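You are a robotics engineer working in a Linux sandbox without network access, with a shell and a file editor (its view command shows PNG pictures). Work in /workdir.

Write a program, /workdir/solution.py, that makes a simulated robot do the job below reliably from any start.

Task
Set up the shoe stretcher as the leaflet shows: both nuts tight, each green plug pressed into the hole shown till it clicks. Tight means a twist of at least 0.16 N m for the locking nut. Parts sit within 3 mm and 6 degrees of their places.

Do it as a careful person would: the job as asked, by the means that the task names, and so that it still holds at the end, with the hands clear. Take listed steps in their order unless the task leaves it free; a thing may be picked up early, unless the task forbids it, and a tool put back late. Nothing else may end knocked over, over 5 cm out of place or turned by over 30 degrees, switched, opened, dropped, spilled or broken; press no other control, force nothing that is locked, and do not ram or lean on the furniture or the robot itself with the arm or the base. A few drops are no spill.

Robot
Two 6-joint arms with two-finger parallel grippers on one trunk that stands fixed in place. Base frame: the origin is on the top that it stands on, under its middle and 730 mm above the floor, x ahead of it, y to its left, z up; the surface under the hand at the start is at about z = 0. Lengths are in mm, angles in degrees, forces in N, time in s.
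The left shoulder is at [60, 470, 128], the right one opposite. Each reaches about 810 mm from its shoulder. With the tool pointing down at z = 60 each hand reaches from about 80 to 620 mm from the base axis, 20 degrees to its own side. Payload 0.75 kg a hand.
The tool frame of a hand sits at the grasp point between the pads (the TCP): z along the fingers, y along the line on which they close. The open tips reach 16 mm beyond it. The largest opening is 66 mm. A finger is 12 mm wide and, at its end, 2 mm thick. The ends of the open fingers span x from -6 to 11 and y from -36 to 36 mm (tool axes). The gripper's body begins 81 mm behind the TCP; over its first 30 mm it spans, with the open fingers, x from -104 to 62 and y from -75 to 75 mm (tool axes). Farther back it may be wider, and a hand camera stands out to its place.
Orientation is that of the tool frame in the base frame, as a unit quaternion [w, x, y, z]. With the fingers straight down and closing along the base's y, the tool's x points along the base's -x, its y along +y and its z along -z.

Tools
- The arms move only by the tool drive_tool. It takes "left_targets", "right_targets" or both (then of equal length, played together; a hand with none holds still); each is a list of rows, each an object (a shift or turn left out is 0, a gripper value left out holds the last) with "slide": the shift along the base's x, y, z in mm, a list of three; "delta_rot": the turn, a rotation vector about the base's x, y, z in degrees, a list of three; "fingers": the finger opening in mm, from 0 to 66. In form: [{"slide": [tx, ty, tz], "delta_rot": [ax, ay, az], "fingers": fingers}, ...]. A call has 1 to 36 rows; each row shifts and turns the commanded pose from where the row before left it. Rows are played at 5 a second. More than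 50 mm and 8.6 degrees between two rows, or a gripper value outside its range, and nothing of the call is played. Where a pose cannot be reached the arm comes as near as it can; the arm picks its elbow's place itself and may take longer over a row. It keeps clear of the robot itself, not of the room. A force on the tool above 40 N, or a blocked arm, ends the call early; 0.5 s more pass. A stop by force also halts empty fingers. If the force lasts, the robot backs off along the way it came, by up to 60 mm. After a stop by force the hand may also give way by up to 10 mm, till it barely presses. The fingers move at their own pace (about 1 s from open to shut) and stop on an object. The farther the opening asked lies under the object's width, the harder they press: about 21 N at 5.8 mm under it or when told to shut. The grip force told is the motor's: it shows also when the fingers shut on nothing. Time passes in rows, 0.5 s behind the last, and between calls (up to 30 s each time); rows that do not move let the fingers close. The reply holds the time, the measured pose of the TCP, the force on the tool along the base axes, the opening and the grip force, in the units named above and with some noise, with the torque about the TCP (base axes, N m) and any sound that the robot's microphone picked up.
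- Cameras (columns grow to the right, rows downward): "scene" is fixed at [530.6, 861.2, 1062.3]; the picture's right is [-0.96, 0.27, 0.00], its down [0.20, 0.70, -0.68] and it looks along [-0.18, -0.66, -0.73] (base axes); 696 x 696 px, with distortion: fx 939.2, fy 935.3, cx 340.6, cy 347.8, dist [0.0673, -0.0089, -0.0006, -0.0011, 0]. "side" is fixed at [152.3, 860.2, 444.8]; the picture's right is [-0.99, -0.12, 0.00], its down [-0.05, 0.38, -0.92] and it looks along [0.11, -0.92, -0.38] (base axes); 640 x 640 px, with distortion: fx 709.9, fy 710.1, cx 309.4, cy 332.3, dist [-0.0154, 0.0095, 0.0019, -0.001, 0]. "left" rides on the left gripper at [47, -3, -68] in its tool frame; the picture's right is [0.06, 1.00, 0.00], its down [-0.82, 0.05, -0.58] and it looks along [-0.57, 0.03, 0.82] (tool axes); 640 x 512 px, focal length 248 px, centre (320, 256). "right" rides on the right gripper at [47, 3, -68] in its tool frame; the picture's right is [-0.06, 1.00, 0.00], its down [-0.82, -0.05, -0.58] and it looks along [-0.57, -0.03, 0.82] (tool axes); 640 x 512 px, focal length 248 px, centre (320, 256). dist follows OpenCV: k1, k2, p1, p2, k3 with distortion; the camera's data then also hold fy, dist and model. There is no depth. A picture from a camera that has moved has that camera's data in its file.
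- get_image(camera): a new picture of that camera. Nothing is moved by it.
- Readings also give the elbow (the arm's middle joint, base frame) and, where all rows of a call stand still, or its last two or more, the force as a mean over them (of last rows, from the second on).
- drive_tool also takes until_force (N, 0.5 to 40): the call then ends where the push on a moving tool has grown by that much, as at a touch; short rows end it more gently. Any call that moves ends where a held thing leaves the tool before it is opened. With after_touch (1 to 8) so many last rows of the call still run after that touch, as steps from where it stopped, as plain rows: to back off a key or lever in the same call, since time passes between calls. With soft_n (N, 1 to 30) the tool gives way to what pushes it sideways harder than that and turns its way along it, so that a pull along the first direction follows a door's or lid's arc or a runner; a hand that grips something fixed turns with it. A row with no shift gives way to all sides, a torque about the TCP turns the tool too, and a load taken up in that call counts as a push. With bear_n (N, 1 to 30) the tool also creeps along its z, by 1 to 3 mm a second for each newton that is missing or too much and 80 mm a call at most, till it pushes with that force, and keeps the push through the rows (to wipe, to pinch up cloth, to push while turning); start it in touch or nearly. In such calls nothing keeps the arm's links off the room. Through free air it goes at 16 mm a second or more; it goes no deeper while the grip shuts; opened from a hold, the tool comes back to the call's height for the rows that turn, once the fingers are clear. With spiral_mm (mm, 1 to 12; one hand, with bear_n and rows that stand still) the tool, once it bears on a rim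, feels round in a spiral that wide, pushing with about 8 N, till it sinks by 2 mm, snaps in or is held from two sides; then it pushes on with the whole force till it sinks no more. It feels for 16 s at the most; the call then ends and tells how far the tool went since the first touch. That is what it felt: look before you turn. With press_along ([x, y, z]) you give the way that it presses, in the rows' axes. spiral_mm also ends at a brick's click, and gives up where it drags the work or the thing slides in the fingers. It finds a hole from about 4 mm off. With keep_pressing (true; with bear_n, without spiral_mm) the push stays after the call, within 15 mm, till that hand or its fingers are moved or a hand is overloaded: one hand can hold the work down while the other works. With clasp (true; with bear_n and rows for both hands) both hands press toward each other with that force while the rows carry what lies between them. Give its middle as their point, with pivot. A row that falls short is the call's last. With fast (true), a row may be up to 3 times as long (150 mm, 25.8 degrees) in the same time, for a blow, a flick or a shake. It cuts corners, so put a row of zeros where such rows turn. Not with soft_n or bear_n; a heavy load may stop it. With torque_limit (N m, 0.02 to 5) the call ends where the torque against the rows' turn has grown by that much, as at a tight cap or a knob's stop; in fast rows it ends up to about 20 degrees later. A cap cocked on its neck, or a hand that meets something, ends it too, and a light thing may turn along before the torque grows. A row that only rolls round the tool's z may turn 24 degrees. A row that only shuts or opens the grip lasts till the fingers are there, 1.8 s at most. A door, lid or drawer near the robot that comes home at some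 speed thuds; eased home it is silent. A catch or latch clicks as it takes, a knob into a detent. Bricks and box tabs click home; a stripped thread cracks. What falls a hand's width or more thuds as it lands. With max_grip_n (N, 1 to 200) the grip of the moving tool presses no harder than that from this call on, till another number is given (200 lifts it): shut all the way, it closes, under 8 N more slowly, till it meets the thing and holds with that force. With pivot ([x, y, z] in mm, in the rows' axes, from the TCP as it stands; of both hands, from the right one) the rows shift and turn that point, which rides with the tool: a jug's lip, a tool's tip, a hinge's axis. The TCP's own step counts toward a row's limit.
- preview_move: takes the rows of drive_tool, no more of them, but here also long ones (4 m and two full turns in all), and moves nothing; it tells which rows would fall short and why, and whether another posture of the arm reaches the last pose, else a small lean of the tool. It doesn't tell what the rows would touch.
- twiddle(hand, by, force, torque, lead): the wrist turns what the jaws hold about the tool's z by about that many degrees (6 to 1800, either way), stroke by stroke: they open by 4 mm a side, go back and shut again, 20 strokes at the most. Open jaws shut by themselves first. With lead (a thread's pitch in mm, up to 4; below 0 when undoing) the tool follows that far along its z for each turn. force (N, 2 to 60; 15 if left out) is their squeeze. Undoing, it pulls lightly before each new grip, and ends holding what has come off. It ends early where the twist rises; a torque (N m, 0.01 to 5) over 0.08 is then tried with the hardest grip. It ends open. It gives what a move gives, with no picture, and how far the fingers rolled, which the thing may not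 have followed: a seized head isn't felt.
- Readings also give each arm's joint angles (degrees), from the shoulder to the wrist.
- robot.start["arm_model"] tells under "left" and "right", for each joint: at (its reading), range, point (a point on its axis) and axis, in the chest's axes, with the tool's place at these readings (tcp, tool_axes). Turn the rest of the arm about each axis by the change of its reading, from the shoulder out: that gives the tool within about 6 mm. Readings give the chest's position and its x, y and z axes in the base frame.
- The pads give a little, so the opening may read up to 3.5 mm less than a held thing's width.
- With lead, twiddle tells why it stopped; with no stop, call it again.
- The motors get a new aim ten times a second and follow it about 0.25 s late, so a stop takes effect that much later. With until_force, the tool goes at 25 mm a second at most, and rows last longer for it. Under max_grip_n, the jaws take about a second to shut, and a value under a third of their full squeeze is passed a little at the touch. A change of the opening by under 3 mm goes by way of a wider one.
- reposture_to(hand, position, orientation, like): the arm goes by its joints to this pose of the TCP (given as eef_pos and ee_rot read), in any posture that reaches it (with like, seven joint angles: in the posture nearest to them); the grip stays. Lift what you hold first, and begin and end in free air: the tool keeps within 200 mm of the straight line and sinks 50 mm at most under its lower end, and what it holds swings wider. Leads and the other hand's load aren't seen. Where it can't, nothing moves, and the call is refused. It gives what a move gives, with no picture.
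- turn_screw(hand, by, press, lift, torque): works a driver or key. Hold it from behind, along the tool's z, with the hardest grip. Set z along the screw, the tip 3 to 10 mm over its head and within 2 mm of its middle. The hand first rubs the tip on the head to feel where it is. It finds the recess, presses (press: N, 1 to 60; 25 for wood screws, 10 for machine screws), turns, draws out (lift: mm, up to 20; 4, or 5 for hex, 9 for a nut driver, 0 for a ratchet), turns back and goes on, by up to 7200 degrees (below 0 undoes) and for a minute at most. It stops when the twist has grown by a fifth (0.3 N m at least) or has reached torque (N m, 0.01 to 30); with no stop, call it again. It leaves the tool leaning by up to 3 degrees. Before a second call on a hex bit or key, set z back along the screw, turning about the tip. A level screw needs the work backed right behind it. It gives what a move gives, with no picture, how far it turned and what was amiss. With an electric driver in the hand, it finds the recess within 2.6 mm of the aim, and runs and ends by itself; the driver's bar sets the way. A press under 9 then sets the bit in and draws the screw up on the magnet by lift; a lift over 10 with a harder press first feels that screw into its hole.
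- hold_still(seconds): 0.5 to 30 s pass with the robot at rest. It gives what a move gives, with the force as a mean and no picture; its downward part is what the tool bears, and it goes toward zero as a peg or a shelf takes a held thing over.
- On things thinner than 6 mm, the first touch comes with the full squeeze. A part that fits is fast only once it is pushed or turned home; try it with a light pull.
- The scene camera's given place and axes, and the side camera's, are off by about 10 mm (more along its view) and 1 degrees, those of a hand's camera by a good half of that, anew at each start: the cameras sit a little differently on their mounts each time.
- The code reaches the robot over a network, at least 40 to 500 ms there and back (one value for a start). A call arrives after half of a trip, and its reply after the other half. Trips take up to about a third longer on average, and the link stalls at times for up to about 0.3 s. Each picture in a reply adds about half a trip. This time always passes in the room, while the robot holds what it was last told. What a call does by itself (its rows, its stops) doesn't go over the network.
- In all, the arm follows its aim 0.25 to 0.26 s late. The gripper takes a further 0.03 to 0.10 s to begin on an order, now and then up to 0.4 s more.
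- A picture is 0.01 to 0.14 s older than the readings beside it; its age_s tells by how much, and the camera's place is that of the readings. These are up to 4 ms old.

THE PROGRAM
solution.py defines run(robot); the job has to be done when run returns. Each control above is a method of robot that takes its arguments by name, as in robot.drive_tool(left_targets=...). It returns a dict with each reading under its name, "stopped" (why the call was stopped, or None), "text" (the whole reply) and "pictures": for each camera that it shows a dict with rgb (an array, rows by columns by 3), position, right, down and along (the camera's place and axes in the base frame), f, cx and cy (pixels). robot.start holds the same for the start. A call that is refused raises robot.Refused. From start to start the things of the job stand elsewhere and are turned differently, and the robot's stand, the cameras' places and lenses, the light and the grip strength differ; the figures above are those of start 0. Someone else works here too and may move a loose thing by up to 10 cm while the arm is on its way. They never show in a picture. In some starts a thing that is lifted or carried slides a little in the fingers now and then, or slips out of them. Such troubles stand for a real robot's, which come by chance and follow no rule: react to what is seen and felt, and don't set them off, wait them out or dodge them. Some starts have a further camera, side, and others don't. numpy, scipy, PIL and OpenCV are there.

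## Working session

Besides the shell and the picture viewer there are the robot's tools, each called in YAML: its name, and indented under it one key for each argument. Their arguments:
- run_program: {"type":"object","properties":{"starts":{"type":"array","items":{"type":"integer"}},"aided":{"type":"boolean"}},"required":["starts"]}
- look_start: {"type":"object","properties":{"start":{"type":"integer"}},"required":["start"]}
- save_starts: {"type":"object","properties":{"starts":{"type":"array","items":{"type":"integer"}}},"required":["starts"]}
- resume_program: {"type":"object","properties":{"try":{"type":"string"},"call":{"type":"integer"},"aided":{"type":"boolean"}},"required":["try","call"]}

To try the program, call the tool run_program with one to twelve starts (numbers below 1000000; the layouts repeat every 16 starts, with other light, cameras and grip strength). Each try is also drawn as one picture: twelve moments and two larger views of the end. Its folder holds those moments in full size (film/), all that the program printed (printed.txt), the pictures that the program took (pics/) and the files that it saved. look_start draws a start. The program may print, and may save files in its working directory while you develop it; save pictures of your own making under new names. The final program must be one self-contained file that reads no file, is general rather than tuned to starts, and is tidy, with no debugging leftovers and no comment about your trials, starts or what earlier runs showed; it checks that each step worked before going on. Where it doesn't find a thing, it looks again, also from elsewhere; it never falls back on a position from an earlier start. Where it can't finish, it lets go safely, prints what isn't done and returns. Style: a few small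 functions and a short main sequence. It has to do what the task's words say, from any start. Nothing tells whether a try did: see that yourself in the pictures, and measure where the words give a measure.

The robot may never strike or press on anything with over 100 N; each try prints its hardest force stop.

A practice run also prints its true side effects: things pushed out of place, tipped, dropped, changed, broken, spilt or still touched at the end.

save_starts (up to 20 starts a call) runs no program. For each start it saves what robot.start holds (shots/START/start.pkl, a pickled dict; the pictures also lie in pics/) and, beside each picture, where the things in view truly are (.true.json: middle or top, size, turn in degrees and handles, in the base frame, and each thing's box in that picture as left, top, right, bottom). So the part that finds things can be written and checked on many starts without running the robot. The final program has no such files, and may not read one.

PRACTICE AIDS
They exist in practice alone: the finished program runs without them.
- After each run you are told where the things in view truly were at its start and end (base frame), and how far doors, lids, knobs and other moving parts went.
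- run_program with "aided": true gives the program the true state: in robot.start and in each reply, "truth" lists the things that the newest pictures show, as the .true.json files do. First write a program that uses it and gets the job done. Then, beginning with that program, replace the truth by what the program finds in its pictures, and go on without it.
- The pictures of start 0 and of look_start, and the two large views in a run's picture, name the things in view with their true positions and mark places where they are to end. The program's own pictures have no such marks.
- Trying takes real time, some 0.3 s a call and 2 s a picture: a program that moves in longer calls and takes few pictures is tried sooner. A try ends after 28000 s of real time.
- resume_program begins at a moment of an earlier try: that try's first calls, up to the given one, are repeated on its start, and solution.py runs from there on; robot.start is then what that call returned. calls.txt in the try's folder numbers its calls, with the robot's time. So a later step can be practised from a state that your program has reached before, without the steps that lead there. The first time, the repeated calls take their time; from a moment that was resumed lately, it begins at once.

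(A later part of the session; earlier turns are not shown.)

```bash
cd /workdir && cat src/a_geom.py src/b_fit.py src/c_shapes.py
```

```text
import itertools

import cv2
import numpy as np
from scipy.spatial import ConvexHull
from scipy.spatial.transform import Rotation

cv2.setNumThreads(1)
X, Y, Z = np.eye(3)


# ---------------------------------------------------------------- poses (4 x 4 matrices; mm and degrees)

def unit(v):
    return v / np.maximum(np.linalg.norm(v, axis=-1, keepdims=True), 1e-9)


def pose(rotation=np.eye(3), place=(0, 0, 0)):
    T = np.eye(4)
    T[:3, :3], T[:3, 3] = rotation, place
    return T


def shift(x=0.0, y=0.0, z=0.0):
    return pose(place=(x, y, z))


def turn(axis, angle):
    return pose(cv2.Rodrigues(np.radians(angle) * np.asarray(axis, float))[0])


def inv(T):
    return pose(T[:3, :3].T, -T[:3, :3].T @ T[:3, 3])


def apply(T, points):
    return np.asarray(points, float) @ T[:3, :3].T + T[:3, 3]


def from_twist(twist):
    return shift(*twist[:3]) @ turn(twist[3:], 1)


def twist_of(T):
    return np.r_[T[:3, 3], Rotation.from_matrix(T[:3, :3]).as_rotvec(degrees=True)]


def difference(A, B):
    """Shift and turn, along the base's axes, that take pose A to pose B."""
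    return twist_of(pose(B[:3, :3] @ A[:3, :3].T, B[:3, 3] - A[:3, 3]))


def moved(T, twist):
    """Pose T shifted, and turned about its own origin, along the base's axes."""
    return pose(turn(twist[3:], 1)[:3, :3] @ T[:3, :3], T[:3, 3] + twist[:3])


def angle_between(a, b):
    return np.degrees(np.arccos(np.clip(unit(a) @ unit(b), -1, 1)))


def swing(a, b):
    """The shortest turn that takes direction a to direction b."""
    axis = np.cross(a, b)
    if np.linalg.norm(axis) < 1e-6:
        axis = np.cross(a, X if abs(unit(a)[0]) < 0.9 else Y)
    return turn(unit(axis), angle_between(a, b))


def heading(v):
    return np.degrees(np.arctan2(v[1], v[0]))


# ---------------------------------------------------------------- fitting shapes to the edges in a picture

# How a thing differs from what is around it: weights on its shares of red, green and blue and on its brightness.
GREEN, BLUE, YELLOW = (-0.5, 1, -0.5, 0), (-1, 0, 1, 0), (1, 0, -1, 0)
RED, DARK, PLAIN = (1, -1, 0, 0), (0, 0, 0, -0.1), (0, 0, 0, 0)
CONTRAST = np.array([[0.33, 0.33, 0.33], [1.2, -1.2, 0], [0.5, 0.5, -1]], np.float32)


class Solid:
    """A convex piece. It shows its silhouette and its creases that are sharper than `crease` degrees."""

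    def __init__(self, points, tint=PLAIN, crease=180):
        hull = ConvexHull(points)
        face, corner = np.nonzero(hull.neighbors > np.arange(len(hull.neighbors))[:, None])
        normals = np.stack([hull.equations[face, :3], hull.equations[hull.neighbors[face, corner], :3]], 1)
        ends = hull.points[np.stack([hull.simplices[face, (corner + k) % 3] for k in (1, 2)], 1)]
        bend = (normals[:, 0] * normals[:, 1]).sum(1)
        real = bend < 0.99999
        self.ends, self.normals, self.sharp = ends[real], normals[real], bend[real] < np.cos(np.radians(crease))
        self.points, self.tint = hull.points[hull.vertices], tint
        self.planes = np.unique(hull.equations.round(4), axis=0)

    def edges(self, eye):
        """The edges that face the eye: their ends, a direction that points out of the piece, and their tints."""
        facing = ((eye - self.ends[:, :1]) * self.normals).sum(2) > 0
        rim = facing[:, 0] != facing[:, 1]
        seen = rim | (self.sharp & facing[:, 0])
        return self.ends[seen], self.normals[seen].sum(1), np.outer(rim[seen], self.tint)


class Mark:
    """A line on a surface, seen from within `cone` degrees of `normal`. A loop has the tint on its inside."""
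    planes = None

    def __init__(self, points, normal, tint=PLAIN, cone=80, inside=None):
        self.points = np.asarray(points, float)
        self.ends = np.stack([self.points[:-1], self.points[1:]], 1)
        self.outward = self.ends.mean(1) - (self.points.mean(0) if inside is None else inside)
        self.normal, self.tint, self.least = unit(np.asarray(normal, float)), tint, np.cos(np.radians(cone))

    def edges(self, eye):
        seen = unit(eye - self.ends[:, 0]) @ self.normal > self.least
        return self.ends[seen], self.outward[seen], np.tile(self.tint, (seen.sum(), 1))


def hidden(planes, eye, points, margin):
    """Which points lie in or behind a convex piece that is grown by the margin."""
    at_eye = planes[:, :3] @ eye + planes[:, 3] - margin
    at_point = points @ planes[:, :3].T + planes[:, 3] - margin
    with np.errstate(divide="ignore", invalid="ignore"):
        crossing = at_eye / (at_eye - at_point)
    enter = np.where(at_eye > 0, np.where(at_point < 0, crossing, 9), 0).max(1)
    leave = np.where((at_eye <= 0) & (at_point > 0), crossing, 1).min(1)
    return enter < leave


class Picture:
    """A hand camera's picture. `camera` is its pose, and `fingers` marks the pixels that the fingers cover."""

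    def __init__(self, data, gain=1.0):
        self.rgb = data["rgb"].astype(np.float32) * np.float32(gain)
        self.f, self.centre = data["f"], np.array([data["cx"], data["cy"]]) - 0.5
        self.size = np.array(self.rgb.shape[1::-1])
        self.fingers = np.zeros(self.rgb.shape[:2], np.uint8)
        self.camera = np.eye(4)

    def pixels(self, points):
        """Where points that are given in the camera's frame show."""
        return points[..., :2] / np.maximum(points[..., 2:], 1.0) * self.f + self.centre

    def project(self, points):
        return self.pixels(apply(inv(self.camera), points))

    def ray(self, pixel):
        return self.camera[:3, :3] @ unit(np.r_[(np.asarray(pixel) - self.centre) / self.f, 1])

    def at_height(self, pixel, z):
        ray = self.ray(pixel)
        return self.camera[:3, 3] + ray * (z - self.camera[2, 3]) / min(ray[2], -1e-3)

    def clear(self, pixels, border=4):
        """Which pixels lie inside the picture and off the fingers."""
        within = np.clip(pixels, border, self.size - 1 - border)
        column, row = np.moveaxis(np.rint(within).astype(int), -1, 0)
        return (within == pixels).all(-1) & (self.fingers[row, column] == 0)

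    def sample(self, pixels):
        pixels = np.atleast_2d(pixels).astype(np.float32)
        grid = pixels if pixels.ndim == 3 else pixels[None]
        return cv2.remap(self.rgb, grid, None, cv2.INTER_LINEAR, borderMode=cv2.BORDER_REPLICATE).reshape(
            pixels.shape[:-1] + (3,))


def shares(rgb):
    total = rgb.sum(-1, keepdims=True) + 30
    return np.concatenate([(rgb + 10) / total, np.log(total)], -1)


def outline(picture, shape, seen_as, screens=(), most=500):
    """Points on the visible edges of a shape whose pose in the camera's frame is `seen_as`.

    `screens` are pairs of a piece and its pose in the camera's frame that may stand in front.
    Returns the points, the edges' outward normals in the picture, and their tints."""
    eye = inv(seen_as)[:3, 3]
    found = [piece.edges(eye) for piece in shape]
    ends, outward, tints = (np.concatenate(part) for part in zip(*found))
    on_solid = np.repeat([piece.planes is not None for piece in shape], [len(part[0]) for part in found])
    along, sight = ends[:, 1] - ends[:, 0], ends.mean(1) - eye
    across = np.cross(along, sight)
    length = np.linalg.norm(across, axis=1) / np.maximum((sight ** 2).sum(1), 60.0 ** 2) * picture.f
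    total = np.cumsum(length)
    marks = np.arange(1.0, total[-1], 2.5) if len(total) else np.zeros(0)
    edge = np.searchsorted(total, marks)
    points = ends[edge, 1] - along[edge] * ((total[edge] - marks) / length[edge])[:, None]
    in_camera = apply(seen_as, points)
    keep = np.flatnonzero((in_camera[:, 2] > 15) & picture.clear(picture.pixels(in_camera)))
    keep = keep[::len(keep) // most + 1]
    for piece in shape:
        if piece.planes is not None:
            keep = keep[~(on_solid[edge[keep]] & hidden(piece.planes, eye, points[keep], -0.3))]
    for piece, place in screens:
        keep = keep[~hidden(piece.planes, inv(place)[:3, 3], apply(inv(place), in_camera[keep]), 1.0)]
    edge = edge[keep]
    normals = across[edge] * np.where((across[edge] * outward[edge]).sum(1) < 0, -1, 1)[:, None]
    return points[keep], unit((normals @ seen_as[:3, :3].T)[:, :2]), tints[edge]


def edge_candidates(picture, pixels, normals, tints, reach, count=4):
    """The likeliest edges within reach of each pixel along its normal: how far off they are, and their weights."""
    step = 0.5 if reach < 8 else 1.0
    side = int(2 / step)
    offsets = np.arange(-np.ceil(reach) - 3, np.ceil(reach) + 3.1, step)
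    line = pixels[:, None] + offsets[:, None] * normals[:, None]
    tangents = (normals[:, ::-1] * [1, -1])[:, None]
    colours = sum(picture.sample(line + k * tangents) for k in (-1, 0, 1)) / 3
    slope = cv2.Sobel(colours, -1, 1, 0, ksize=1) @ CONTRAST.T / (2 * step)
    slope = np.linalg.norm(cv2.GaussianBlur(slope, (3, 1), 0), axis=2)
    middle, before, after = slope[:, side:-side], slope[:, side - 1:-side - 1], slope[:, side + 1:1 - side]
    look = shares(colours)
    change = ((look[:, :-2 * side] - look[:, 2 * side:]) * tints[:, None]).sum(2)
    weight = np.clip((middle - 1.0) / (3 + 0.05 * colours[:, side:-side].mean(2)), 0, 1.5) ** 0.7
    weight *= np.where(tints.any(1)[:, None], np.clip(0.2 + change / 0.03, 0.02, 1), 0.5)
    weight *= (middle > before) & (middle >= after) & picture.clear(line[:, side:-side], 2)
    where = offsets[side:-side] + 0.5 * step * (before - after) / np.minimum(before - 2 * middle + after, -1e-6)
    best = np.argsort(-weight, 1)[:, :count]
    return np.take_along_axis(where, best, 1), np.take_along_axis(weight, best, 1)


class Sight:
    """One shape in one picture; its pose in the camera's frame is `before @ correction @ after`."""

    def __init__(self, picture, shape, before, after=np.eye(4), screens=(), most=500):
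        self.picture, self.shape, self.before, self.after = picture, shape, before, after
        self.screens, self.most = screens, most

    def measure(self, correction, reach):
        seen_as = self.before @ correction @ self.after
        points, self.normals, tints = outline(self.picture, self.shape, seen_as, self.screens, self.most)
        self.points, self.pixels = apply(self.after, points), self.picture.pixels(apply(seen_as, points))
        self.tinted = tints.any(1)
        if len(points):
            self.offsets, self.weights = edge_candidates(self.picture, self.pixels, self.normals, tints, reach)
        return len(points)

    def equations(self, correction, spread):
        """Each edge point's slope, gap to the edges near it, and weight."""
        T = self.before @ correction
        points = apply(T, self.points)
        gaps = self.offsets - ((self.picture.pixels(points) - self.pixels) * self.normals).sum(1)[:, None]
        weights = self.weights * np.exp(-0.5 * (gaps / spread) ** 2)
        total = weights.sum(1)
        depth = np.maximum(points[:, 2:], 1.0)
        slope = np.c_[self.normals, -(self.normals * points[:, :2] / depth).sum(1)] * self.picture.f / depth
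        slope = slope @ T[:3, :3]
        slope = np.c_[slope, np.radians(np.cross(self.points, slope))]
        return slope, (weights * gaps).sum(1) / (total + 1e-9), total / (total + 0.25)


class Fit:
    """The correction that best lays the sights on their pictures' edges, given its expected size `sigma`.

    `support` is the share of edge points that found an edge, and `certainty` the inverse covariance."""

    def __init__(self, sights, sigma, reaches):
        self.correction, self.support, self.count = np.eye(4), 0.0, 0
        self.certainty = np.zeros((6, 6))
        prior = np.diag(1 / np.square(np.asarray(sigma, float)))
        for reach in reaches:
            live = [sight for sight in sights if sight.measure(self.correction, reach)]
            if not live:
                self.support, self.count = 0.0, 0
                return
            for spread in np.maximum(reach * np.array([0.6, 0.45, 0.33, 0.25, 0.18, 0.13]), 0.7):
                parts = [sight.equations(self.correction, spread) for sight in live]
                slope, gap, weight = (np.concatenate(part) for part in zip(*parts))
                weighted = slope.T * weight / (4 * spread ** 2)
                self.certainty = weighted @ slope
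                step = np.linalg.solve(self.certainty + prior, weighted @ gap - prior @ twist_of(self.correction))
                self.correction = self.correction @ from_twist(step)
            self.support, self.count = weight.mean() / 0.8, len(weight)


# ---------------------------------------------------------------- the shapes of things

def box(x0, x1, y0, y1, z0, z1, chamfer=0.0):
    c = chamfer
    return np.array([*itertools.product((x0, x1), (y0, y1), (z0, z1 - c)),
                     *itertools.product((x0 + c, x1 - c), (y0 + c, y1 - c), (z1,))], float)


def circle(radius, z, sides=20):
    angles = np.linspace(0, 2 * np.pi, sides + 1)
    return np.c_[radius * np.cos(angles), radius * np.sin(angles), np.full(sides + 1, z)]


def lathe(profile, sides=20):
    return np.vstack([circle(radius, z, sides)[1:] for radius, z in profile])


def station_shape(y):
    wedge = [(x, y + side * half, z) for x, half in ((-60, 2.7), (-20.5, 7)) for side in (1, -1) for z in (40, 49)]
    return [Solid(box(-99, 132.5, y - 39.6, y + 39.6, 28, 40), YELLOW, 60),
            Solid(box(85, 105, y - 5.8, y + 5.8, 40, 76, 2)),
            Solid(lathe([(4, 76), (4, 93), (3, 94)], 12) + [95, y, 0]),
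            Solid(box(-70, -20, y + 20, y + 28, 40, 48, 2)),
            Solid(box(-70, -20, y - 28, y - 20, 40, 48, 2)),
            Solid(wedge, YELLOW, 60),
            Solid(lathe([(3.8, -20), (3.8, 50)], 8)[:, [2, 0, 1]] + [0, y, 45], DARK)]


BED = [Solid(box(-140, 140, -135, 135, 12, 28, 2), BLUE), *station_shape(72), *station_shape(-72)]

FINGER_EDGE = np.array([(17.4, 18.1, -25), (8.6, 1, 16.3), (8.6, 0, 16.3), (-1.5, 0, 16.3), (-23.6, 6.2, -45)])
FINGER_PIECES = [np.r_[FINGER_EDGE, [(-1.5, 1, 16.3), (-23.6, 27, -45), (19, 5, -32), (19, 21, -32)]],
                 np.array([(x, y, z) for x, z in ((18, -28), (29, -40), (32, -52), (27, -66), (-30, -66), (-24, -45))
                           for y in (5 - (z + 28) / 10, 21 - (z + 28) / 2.2)]),
                 box(-30, 27, 8, 42, -81, -62)]


def finger_edges(opening):
    lines = []
    for side in (1, -1):
        line = (FINGER_EDGE + [0, opening / 2, 0]) * [1, side, 1]
        inside = np.array([0, side * (opening / 2 + 14), -30])
        lines += [Mark(part, (1, 0, -1), DARK, 170, inside) for part in (line[:2], line[2:])]
    return lines


def finger_mask(picture, mount, opening):
    mask = np.zeros_like(picture.fingers)
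    for piece, side in itertools.product(FINGER_PIECES, (1, -1)):
        pixels = picture.pixels(apply(inv(mount), (piece + [0, opening / 2, 0]) * [1, side, 1]))
        cv2.fillConvexPoly(mask, cv2.convexHull(np.clip(pixels, -9000, 9000).round().astype(np.int32)), 1)
    return cv2.dilate(mask, np.ones((7, 7), np.uint8))
```

```bash
cd /workdir && cat devlib.py exp.py dv.py geo.py ba.py t5.py t6.py t7.py
```

```text
import numpy as np, cv2, time, pickle, os, sys
from scipy.spatial.transform import Rotation as Rot
np.set_printoptions(precision=1, suppress=True, linewidth=200)
DOWN = np.diag([-1., 1, -1])
def Rz(a): return Rot.from_euler('z', a, degrees=True).as_matrix()
def Ry(a): return Rot.from_euler('y', a, degrees=True).as_matrix()
def Rx(a): return Rot.from_euler('x', a, degrees=True).as_matrix()
def rv(R): return Rot.from_matrix(R).as_rotvec(degrees=True)
def pose(r, h):
    q = r[h + '_ee_rot']
    return np.array(r[h + '_eef_pos']), Rot.from_quat([q[1], q[2], q[3], q[0]]).as_matrix()
class Dev:
    def __init__(s, robot):
        s.robot = robot; s.r = robot.start; s.log = []
    def call(s, name, **k):
        t = time.time()
        r = getattr(s.robot, name)(**k)
        if 'left_eef_pos' in r: s.r = r
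        s.log.append((name, k, {a: b for a, b in r.items() if a != 'pictures'}))
        s.dt = time.time() - t
        return r
    def go(s, h, p, R=None, fingers=None, step=30, n=None, tail=0, **k):
        p0, R0 = pose(s.r, h)
        d = np.array(p, float) - p0
        w = rv(R @ R0.T) if R is not None else np.zeros(3)
        n = n or int(max(1, np.ceil(np.linalg.norm(d) / step), np.ceil(np.linalg.norm(w) / 8)))
        rows = [dict(slide=list(d / n), delta_rot=list(w / n)) for _ in range(n)] + [dict(slide=[0,0,0]) for _ in range(tail)]
        if fingers is not None: rows[0]['fingers'] = fingers
        for i in range(0, len(rows), 36):
            r = s.call('drive_tool', **{h + '_targets': rows[i:i+36]}, **k)
        p1, R1 = pose(r, h)
        print('go', h, np.array(p, float), 'err', p1 - p, rv(R1 @ R.T) if R is not None else '', 'F', r[h + '_force'], 'stop', r['stopped'], 't', r['time_s'], 'real %.1f' % s.dt, list(r.get('pictures', {})))
        return r
    def dump(s):
        pickle.dump(s.log, open('log.pkl', 'wb'))
def snap(d, h, tag=''):
    r = d.call('get_image', camera=h)
    p = r['pictures'][h]
    d.log[-1][2].update(tag=tag, reading={a: b for a, b in d.r.items() if a not in ('pictures', 'truth', 'text')}, pic=p)
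def run(robot):
    d = Dev(robot)
    bed = [t for t in robot.start['truth'] if 'bed' in t['name']][0]['centre']
    by = bed[1]
    d.go('right', [330, -380, 256], DOWN)
    for h, s in (('left', 1), ('right', -1)):
        d.go(h, [330, by + s * 280, 200], DOWN)
        d.go(h, [330, by + s * 290, 110], Ry(25) @ DOWN)
        for o in (66, 40, 20, 0):
            d.call('drive_tool', **{h + '_targets': [dict(fingers=o)]})
            d.call('hold_still', seconds=0.5)
            snap(d, h, 'fingers')
        d.go(h, [330, by + s * 200, 200], DOWN, fingers=66)
        for p, yaw, pitch in [([330, s * 100, 220], 0, 0), ([300, s * 70, 130], 0, 0), ([400, s * 70, 140], 0, 10), ([300, -s * 60, 130], 0, 0), ([300, s * 70, 130], -s * 60, 0),
                              ([350, s * 170, 130], -s * 80, -15), ([200, s * 20, 110], 0, -15), ([440, s * 40, 150], -s * 120, 0), ([300, 0, 150], s * 50, 20), ([300, s * 70, 130], 0, 0)]:
            d.go(h, np.array(p) + [0, by, 0], Rz(yaw) @ Ry(pitch) @ DOWN, tail=2)
            snap(d, h, 'bed')
        if h == 'right':
            for step in [[0, 0, 0]] * 2 + [[2, 0, 0]] * 4 + [[-2, 0, 0]] * 5 + [[0, 0, -2]] * 4 + [[0, 0, 2]] * 5 + [[0, 2, 0]] * 4 + [[0, -2, 0]] * 4:
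                p0, R0 = pose(d.r, h)
                r = d.call('drive_tool', **{h + '_targets': [dict(slide=step)]})
                p1, R1 = pose(r, h)
                print(step, p1 - p0, p1, rv(R1 @ DOWN.T), r[h + '_force'], r['time_s'])
            r = d.call('hold_still', seconds=3); print(pose(r, h)[0]); print(r['text'][:100])
        d.go(h, [330, s * 380, 256], DOWN)
    d.dump()
import os
os.environ['OPENBLAS_NUM_THREADS']='1'
import glob,pickle,json,time,sys
for _f in sorted(glob.glob('/workdir/src/[a-y]_*.py')): exec(compile(open(_f).read(),_f,'exec'))
from mont import mont
np.set_printoptions(precision=2, suppress=True, linewidth=200)
def camT(p): return pose(Rotation.from_matrix(np.array([p['right'],p['down'],p['along']],float).T).as_matrix(),p['position'])
def toolT(r,h):
    q=r[h+'_ee_rot'];return pose(Rotation.from_quat([*q[1:],q[0]]).as_matrix(),r[h+'_eef_pos'])
def loadpic(f):
    d=json.load(open(f+'.json'));d['rgb']=cv2.imread(f+'.png')[...,::-1];return d
def draw(pic,items,s=1.0,pad=20,crop=False,gamma=.75):
    """items: (shape, seen_as[, screens])"""
    U=[pic.pixels(apply(it[1],outline(pic,it[0],it[1],it[2] if len(it)>2 else (),3000)[0])) for it in items]
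    im=(255*np.clip(pic.rgb[...,::-1]/255,0,1)**gamma).astype('u1');x0=y0=0
    if crop is not False:
        A=np.vstack(U) if crop is True else np.array(crop)
        if len(A):
            c=(A.min(0)+A.max(0))/2;r=int(min((A.max(0)-A.min(0)).max()/2+pad,255));x0,y0=np.clip(c-r,0,pic.size-2*r).astype(int);im=im[y0:y0+2*r,x0:x0+2*r]
    if s>20: s=s/im.shape[1]
    c=cv2.resize(im,None,fx=s,fy=s,interpolation=cv2.INTER_CUBIC)
    for k,uv in enumerate(U):
        for p in (uv-[x0,y0]+.5)*s-.5: cv2.circle(c,tuple(np.round(p*8).astype(int)),5,[(255,0,255),(255,255,0),(0,0,255),(0,255,255)][k%4],-1,cv2.LINE_AA,3)
    return c
import numpy as np, cv2, json, pickle, glob
from scipy.spatial import ConvexHull
from scipy.spatial.transform import Rotation as Rot
from scipy.optimize import least_squares
np.set_printoptions(precision=2, suppress=True, linewidth=200)
F=247.7
def T_(R=np.eye(3),t=(0,0,0)):
    T=np.eye(4);T[:3,:3]=R;T[:3,3]=t;return T
def exp6(x): return T_(Rot.from_rotvec(x[3:6],degrees=True).as_matrix(),x[:3])
def ap(T,P): return np.asarray(P,float)@T[:3,:3].T+T[:3,3]
def camT(p):
    R=np.array([p['right'],p['down'],p['along']],float).T
    return T_(Rot.from_matrix(R).as_matrix(),p['position'])
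def proj(C,P):
    Q=(np.asarray(P,float)-C[:3,3])@C[:3,:3]
    return Q[...,:2]/Q[...,2:]*F+[319.5,255.5]
def back(C,uv,z):
    uv=np.atleast_2d(np.array(uv,float))
    d=np.c_[(uv-[319.5,255.5])/F,np.ones(len(uv))]@C[:3,:3].T
    return C[:3,3]+d*((z-C[2,3])/d[:,2])[:,None]
def load(f):
    return cv2.imread(f+'.png'),camT(json.load(open(f+'.json')))
def zoom(im,x0,y0,x1,y1,s,grid=20):
    c=cv2.resize(im[y0:y1,x0:x1],None,fx=s,fy=s,interpolation=cv2.INTER_CUBIC)
    for x in range(-(-x0//grid)*grid,x1,grid):
        X=int((x-x0+.5)*s); cv2.line(c,(X,0),(X,8),(0,255,255),1); cv2.putText(c,str(x),(X+2,20),0,.35,(0,255,255),1)
    for y in range(-(-y0//grid)*grid,y1,grid):
        Y=int((y-y0+.5)*s); cv2.line(c,(0,Y),(8,Y),(0,255,255),1); cv2.putText(c,str(y),(10,Y+4),0,.35,(0,255,255),1)
    return c
"""dev: bundle adjustment of parametrised convex shapes on image edges"""
from geo import *
def box(x0,x1,y0,y1,z0,z1,c=0):
    P=[(x,y,z) for x in (x0,x1) for y in (y0,y1) for z in (z0,z1-c)]
    if c: P+=[(x,y,z1) for x in (x0+c,x1-c) for y in (y0+c,y1-c)]
    return np.array(P,float)
def lathe(prof,n=20,ph=0):
    a=np.arange(n)*2*np.pi/n+ph
    return np.vstack([np.c_[r*np.cos(a),r*np.sin(a),np.full(n,z)] for r,z in prof])
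def hull_edges(V):
    h=ConvexHull(V);i,k=np.nonzero(h.neighbors>np.arange(len(h.neighbors))[:,None]);j=h.neighbors[i,k]
    a,b=h.simplices[i,(k+1)%3],h.simplices[i,(k+2)%3];n1,n2=h.equations[i,:3],h.equations[j,:3]
    keep=(n1*n2).sum(1)<.99999
    return a[keep],b[keep],n1[keep],n2[keep],np.unique(h.equations.round(5),axis=0)
def hidden(planes,eye,P,eps=.3):
    d0=planes[:,:3]@eye+planes[:,3]+eps; d1=P@planes[:,:3].T+planes[:,3]+eps
    with np.errstate(all='ignore'): t=d0/(d0-d1)
    enter=np.where(d0>0,np.where(d1<0,t,9),0).max(1); leave=np.where((d0<=0)&(d1>0),t,1).min(1)
    return enter<leave
def samples(pieces,C,spacing=3,crease=50,size=(640,512)):
    """pieces: list of (V,kind); kind 'solid','sil','occ', or ('line',normal,closed). returns a,b,t into stacked V"""
    eye=C[:3,3];A=[];B=[];S=[];PL=[];off=0;ID=[]
    for pi,(V,kind) in enumerate(pieces):
        if isinstance(kind,str):
            a,b,n1,n2,pl=hull_edges(V)
            if kind!='free': PL.append(pl)
            f1=((eye-V[a])*n1).sum(1)>0;f2=((eye-V[a])*n2).sum(1)>0
            k=(f1!=f2)|(f1&f2&((n1*n2).sum(1)<np.cos(np.radians(crease)))&(kind=='solid'))
            if kind=='occ': k[:]=False
            a,b=a[k],b[k];s=np.zeros(len(a),bool)
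        else:
            a=np.arange(len(V) if kind[2] else len(V)-1);b=(a+1)%len(V);k=(eye-V[a])@np.array(kind[1])>0;a,b=a[k],b[k];s=np.ones(len(a),bool)
        A.append(a+off);B.append(b+off);S.append(s);ID.append(np.full(len(a),pi));off+=len(V)
    V=np.vstack([p[0] for p in pieces]);A=np.concatenate(A);B=np.concatenate(B);S=np.concatenate(S);ID=np.concatenate(ID)
    dist=np.maximum(np.linalg.norm((V[A]+V[B])/2-eye,axis=1),60)
    L=np.linalg.norm(np.cross(V[B]-V[A],(V[A]+V[B])/2-eye),axis=1)/dist**2*F/spacing
    cum=np.cumsum(L);s=np.arange(.5,cum[-1]);e=np.searchsorted(cum,s);t=1-(cum[e]-s)/L[e]
    a,b,line,ID=A[e],B[e],S[e],ID[e];P=V[a]+t[:,None]*(V[b]-V[a])
    uv=proj(C,P);ok=(((P-eye)@C[:3,2])>20)&(uv>6).all(1)&(uv<np.array(size)-6).all(1)
    for pl in PL: ok&=line|~hidden(pl,eye,P)
    return a[ok],b[ok],t[ok],ID[ok]
W=np.array([[.33,.33,.33],[1.2,-1.2,0],[.5,.5,-1]],'f4')
def search(im,uv,n,reach,thr=2.0):
    o=np.arange(-reach-1,reach+1.01,.5);tn=n[:,::-1]*[1,-1]
    pr=0
    for k in (-1,0,1):
        X=(uv[:,None]+k*tn[:,None]+o[:,None]*n[:,None]).astype('f4')
        pr=pr+cv2.remap(im,X[...,0],X[...,1],cv2.INTER_LINEAR)/3
    g=np.linalg.norm((pr[:,2:]-pr[:,:-2])@W.T,axis=2);g[:,1:-1]=(g[:,:-2]+2*g[:,1:-1]+g[:,2:])/4
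    c=g[:,1:-1];pk=(c>g[:,:-2])&(c>=g[:,2:]);sc=pk*np.sqrt(c)*np.exp(-.5*(o[2:-2]/reach*1.5)**2)
    i=sc.argmax(1);r=np.arange(len(i));l,m,h=g[r,i],g[r,i+1],g[r,i+2]
    return o[i+2]+.25*(l-h)/np.minimum(l-2*m+h,-1e-6),(m>thr)&pk[r,i],pr
def fmask(im):
    d=(cv2.GaussianBlur(im,(0,0),1).max(2)<62).astype('u1');d=cv2.morphologyEx(d,cv2.MORPH_OPEN,np.ones((7,7)))
    n,l,st,_=cv2.connectedComponentsWithStats(d);return cv2.dilate(np.isin(l,1+np.nonzero(st[1:,4]>6000)[0]).astype('u1'),np.ones((13,13)))>0
def measure(im,mask,pieces,C,reach,spacing=3):
    a,b,t,ID=samples(pieces,C,spacing);V=np.vstack([p[0] for p in pieces]);P=V[a]+t[:,None]*(V[b]-V[a]);uv=proj(C,P)
    d=proj(C,P+(V[b]-V[a])*1e-3)-uv;n=d[:,::-1]*[1,-1];n/=np.linalg.norm(n,axis=1,keepdims=True)+1e-12
    o,ok,_=search(im.astype('f4'),uv,n,reach)
    if mask is not None: ok&=~mask[uv[:,1].astype(int),uv[:,0].astype(int)]
    return dict(a=a[ok],b=b[ok],t=t[ok],q=(uv+o[:,None]*n)[ok],n=n[ok],id=ID[ok])
def resid(m,V,C): return ((proj(C,V[m['a']]+m['t'][:,None]*(V[m['b']]-V[m['a']]))-m['q'])*m['n']).sum(1)
def adjust(model,par,free,views,reaches=(4,3,2,2),prior=5,posefree=True,pose_sig=None,verbose=True,spacing=3):
    """views: list of dict(im,mask,C[,arg]); model(par,view)->pieces"""
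    p0=dict(par)
    for v in views: v.setdefault('C0',v['C'].copy())
    for reach in reaches:
        M=[measure(v['im'],v['mask'],model(par,v),v['C'],reach,spacing) for v in views]
        for it in range(3):
            nf=len(free);N=nf+6*len(views);H=np.zeros((N,N));g=np.zeros(N);rs=[]
            for i,(v,m) in enumerate(zip(views,M)):
                st=lambda p:np.vstack([q[0] for q in model(p,v)]);V=st(par);r=resid(m,V,v['C']);rs.append(r)
                J=[(resid(m,st({**par,k:par[k]+.01}),v['C'])-r)/.01 for k in free]+[(resid(m,V,v['C']@exp6(e*.01))-r)/.01 for e in np.eye(6)]
                J=np.array(J).T;w=1/(1+(r/(reach/4))**2);ix=np.r_[:nf,nf+6*i:nf+6*i+6]
                H[np.ix_(ix,ix)]+=J.T@(J*w[:,None]);g[ix]-=J.T@(w*r)
                sg=np.array(v.get('sig',pose_sig if pose_sig is not None else [30]*3+[10]*3),float);D=np.linalg.inv(v['C0'])@v['C'];e=np.r_[D[:3,3],Rot.from_matrix(D[:3,:3]).as_rotvec(degrees=True)]
                H[ix[nf:],ix[nf:]]+=1/sg**2;g[ix[nf:]]-=e/sg**2
            for i,k in enumerate(free): H[i,i]+=1/prior**2;g[i]-=(par[k]-p0[k])/prior**2
            x=np.linalg.solve(H,g)
            for i,k in enumerate(free): par[k]+=x[i]
            for i,v in enumerate(views): v['C']=v['C']@exp6(x[nf+6*i:][:6])
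    for v,r in zip(views,rs): v['med']=np.median(abs(r)) if len(r) else 9;v['n']=len(r)
    if verbose: print({k:round(float(par[k]),1) for k in free},'med',np.round([v['med'] for v in views],2))
    return par
def overlay(v,pieces,s=3,pad=15,crop=True,flip=True):
    a,b,t,ID=samples(pieces,v['C'],2);V=np.vstack([p[0] for p in pieces]);uv=proj(v['C'],V[a]+t[:,None]*(V[b]-V[a]))
    x0,y0=np.maximum(uv.min(0)-pad,0).astype(int) if crop else (0,0);x1,y1=(uv.max(0)+pad).astype(int) if crop else (640,512)
    if s<0: s=-s/max(x1-x0,y1-y0)
    c=cv2.resize(v['im'][y0:y1,x0:x1],None,fx=s,fy=s,interpolation=cv2.INTER_CUBIC)
    for p in (uv-[x0,y0]+.5)*s-.5: cv2.circle(c,tuple(np.round(p*8).astype(int)),6,(255,0,255),-1,cv2.LINE_AA,3)
    return c[::-1,::-1].copy() if flip else c
def bed(p,v=None):
    g=type('g',(),p);L=[(box(-140,140,-135,135,12,g.bz,.6),'solid')]
    for s in (1,-1):
        y=s*g.sy
        L+=[(box(g.px0,g.px1,y-g.pw,y+g.pw,g.bz,g.pz),'solid'),(box(g.sx-g.ql,g.sx+g.ql,y-g.qw,y+g.qw,g.pz,g.qz,2),'solid'),(lathe([(g.sr,g.qz),(g.sr,g.sz-1),(g.sr-1,g.sz)])+[g.sx,y,0],'sil')]
        L+=[(box(g.rx0,g.rx1,y+k*g.ry-g.rw,y+k*g.ry+g.rw,g.pz,g.rz,2),'sil') for k in (1,-1)]
        L+=[(np.array([(x,y+k*w,z) for x,w in ((g.wx0,g.ww0),(g.wx1,g.ww1)) for k in (1,-1) for z in (g.pz,g.wz)]),'solid')]
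        L+=[(lathe([(g.rodr,g.wx1),(g.rodr,g.rodx)])[:,[2,0,1]]+[0,y,g.rodz],'sil')]
    return L
from dv import *
import ba,geo
V=pickle.load(open('tmp/V.pkl','rb'))
def pic(v):
    p=Picture(dict(rgb=v['im'][...,::-1],f=247.7,cx=320,cy=256));p.fingers=v['mask'].astype('u1');return p
def loop(x,y0,y1,z): return np.array([(-x,y0,z),(-x,y1,z),(x,y1,z),(x,y0,z),(-x,y0,z)])
SC=BED+[Mark(loop(153,-406,406,12),Z,BLUE,88)]+[Solid(box(-124,-96,s*270-50,s*270+50,12,22),YELLOW) for s in (1,-1)]+[Mark(circle(4,22,12)+[-110,y,0],Z,DARK) for y in (240,300,-240,-300)]
for v in V:
    p=pic(v);w=[u for u in V if u['s']==v['s'] and u['h']==v['h'] and u['tag']=='bed'][0]
    D=difference(toolT(w['reading'],w['h']),w['B']@w['C']@inv(w['M']));C=inv(v['B'])@moved(toolT(v['reading'],v['h']),D)@v['M']
    f=Fit([Sight(p,SC,np.eye(4),inv(C))],[15,15,15,6,6,6],(20,10,5,2.5));v['C']=C@inv(f.correction);v['sup']=f.support
    if f.support<.65: print(v['s'],v['h'],v['tag'],f.support)
def scene(p,v=None):
    g=type('g',(),p);b=ba.box
    L=[(np.r_[b(-140,140,-135,135,12+g.bc,g.bz,g.bc),b(-140+g.bc,140-g.bc,-135+g.bc,135-g.bc,12,13)[::2][:4]],'sil')]
    for s in (1,-1):
        y=s*g.sy
        L+=[(b(g.px0,g.px1,y-g.pw,y+g.pw,g.bz,g.pz),'solid'),(b(g.sx-g.ql,g.sx+g.ql,y-g.qw,y+g.qw,g.pz,g.qz,2),'sil'),(ba.lathe([(g.sr,g.qz),(g.sr,g.sz-1),(g.sr-1,g.sz)],12)+[g.sx,y,0],'sil')]
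        L+=[(b(g.rx0,g.rx1,y+k*g.ry-g.rw,y+k*g.ry+g.rw,g.pz,g.rz,2),'sil') for k in (1,-1)]
        L+=[(np.array([(x,y+k*w,z) for x,w in ((g.wx0,g.ww0),(g.wx1,g.ww1)) for k in (1,-1) for z in (g.pz,g.wz)]),'solid')]
        L+=[(ba.lathe([(g.rodr,g.wx1),(g.rodr,g.rodx)],8)[:,[2,0,1]]+[0,y,g.rodz],'sil')]
        L+=[(b(g.kx-g.kw,g.kx+g.kw,s*g.ky-g.kl,s*g.ky+g.kl,12,g.kz),'solid')]+[(ba.lathe([(g.hr,g.kz)],12)+[g.kx,s*g.ky+k*g.hy,0],('line',Z,True)) for k in (1,-1)]
    L+=[(loop(g.cx,-g.cy,g.cy,12)[:4],('line',Z,True))]
    return L
par={'sy': 72, 'pw': 39.6, 'px0': -99, 'px1': 132.5, 'pz': 40, 'bz': 28, 'wx0': -60, 'wx1': -20.5, 'ww0': 2.7, 'ww1': 7, 'wz': 49, 'ry': 24, 'rx0': -70, 'rx1': -20, 'rz': 48, 'sx': 95, 'sz': 94, 'qz': 76.0, 'rodx': 50, 'rodz': 45,'ql':10,'qw':5.8,'sr':4,'rw':4,'rodr':3.8,
 'bc':2,'kx':-110,'kw':14,'ky':270,'kl':50,'kz':22,'hr':4,'hy':30,'cx':153,'cy':406}
U=[v for v in V if v['sup']>.6 and v['s'] in (1,2,9)]
ba.adjust(scene,par,list(par),U,(4,3,2,1.5),spacing=5,verbose=False);print({k:round(float(x),1) for k,x in par.items()});print(np.round([v['med'] for v in U],2))
pickle.dump(V,open('tmp/V.pkl','wb'))
from dv import *
from scipy.optimize import least_squares
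V=pickle.load(open('tmp/V.pkl','rb'))
J=[0,1,3,4,5,6]
for s in (1,2,9):
  d=pickle.load(open(f'shots/{s}/start.pkl','rb'))
  for h in ('left','right'):
    m=d['arm_model'][h];pt=np.array(m['point'])[J]+[0,0,128];ax=unit(np.array(m['axis'])[J]);at=np.array(m['at'])[J]
    T0=pose(Rotation.from_matrix(np.array(m['tool_axes']).T).as_matrix(),np.array(m['tcp'])+[0,0,128])
    def fk(q):
        T=np.eye(4)
        for p,a,x in zip(pt,ax,q-at): T=T@shift(*p)@turn(a,x)@shift(*-p)
        return T@T0
    U=[v for v in V if v['s']==s and v['h']==h and v['sup']>.6]
    Q=np.array([np.array(v['reading'][h+'_joint angles'])[J] for v in U])
    E=np.array([difference(fk(q),toolT(v['reading'],h)) for q,v in zip(Q,U)])
    print(s,h,'fk-read',abs(E).max(0))
    DQ=[]
    for q,v in zip(Q,U):
        q=least_squares(lambda x:difference(fk(x),toolT(v['reading'],h)),q).x
        T=v['B']@v['C']@inv(v['M']);DQ.append(least_squares(lambda x:difference(fk(x),T),q).x-q)
    def res(x): return np.concatenate([difference(fk(q+x[:6]+np.r_[0,x[12:14]*(np.hypot(*(fk(q)[:2,3]-pt[0,:2]))-450)/200,0,0,0])@from_twist(x[6:12]),v['B']@v['C']@inv(v['M']))*[1,1,1,3,3,3] for q,v in zip(Q,U)]+[x[:6]/3*.3,x[6:12]/[1,1,1,.4,.4,.4]*.3,x[12:]*.3])
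    so=least_squares(res,np.zeros(14));print(so.x,'rms',so.fun[:-14].reshape(-1,6).std(0)/[1,1,1,3,3,3])
    if s==1: print(np.c_[Q.round(),DQ,[v['reading'][h+'_force'] for v in U]])
from dv import *
J=[0,1,3,4,5,6]
np.set_printoptions(precision=3)
for s in (1,13):
  d=pickle.load(open(f'shots/{s}/start.pkl','rb'))
  for h in ('left','right'):
    m=d['arm_model'][h];pt=np.array(m['point'])[J]+[0,0,128];ax=unit(np.array(m['axis'])[J]);at=np.array(m['at'])[J]
    T0=pose(Rotation.from_matrix(np.array(m['tool_axes']).T).as_matrix(),np.array(m['tcp'])+[0,0,128])
    T=np.eye(4);O=[]
    for p,a,x in zip(pt,ax,-at):
        O.append(np.r_[apply(T,p),T[:3,:3]@a]);T=T@shift(*p)@turn(a,x)@shift(*-p)
    if s==1: print(np.array(O))
    print((T@T0)[:3])
```

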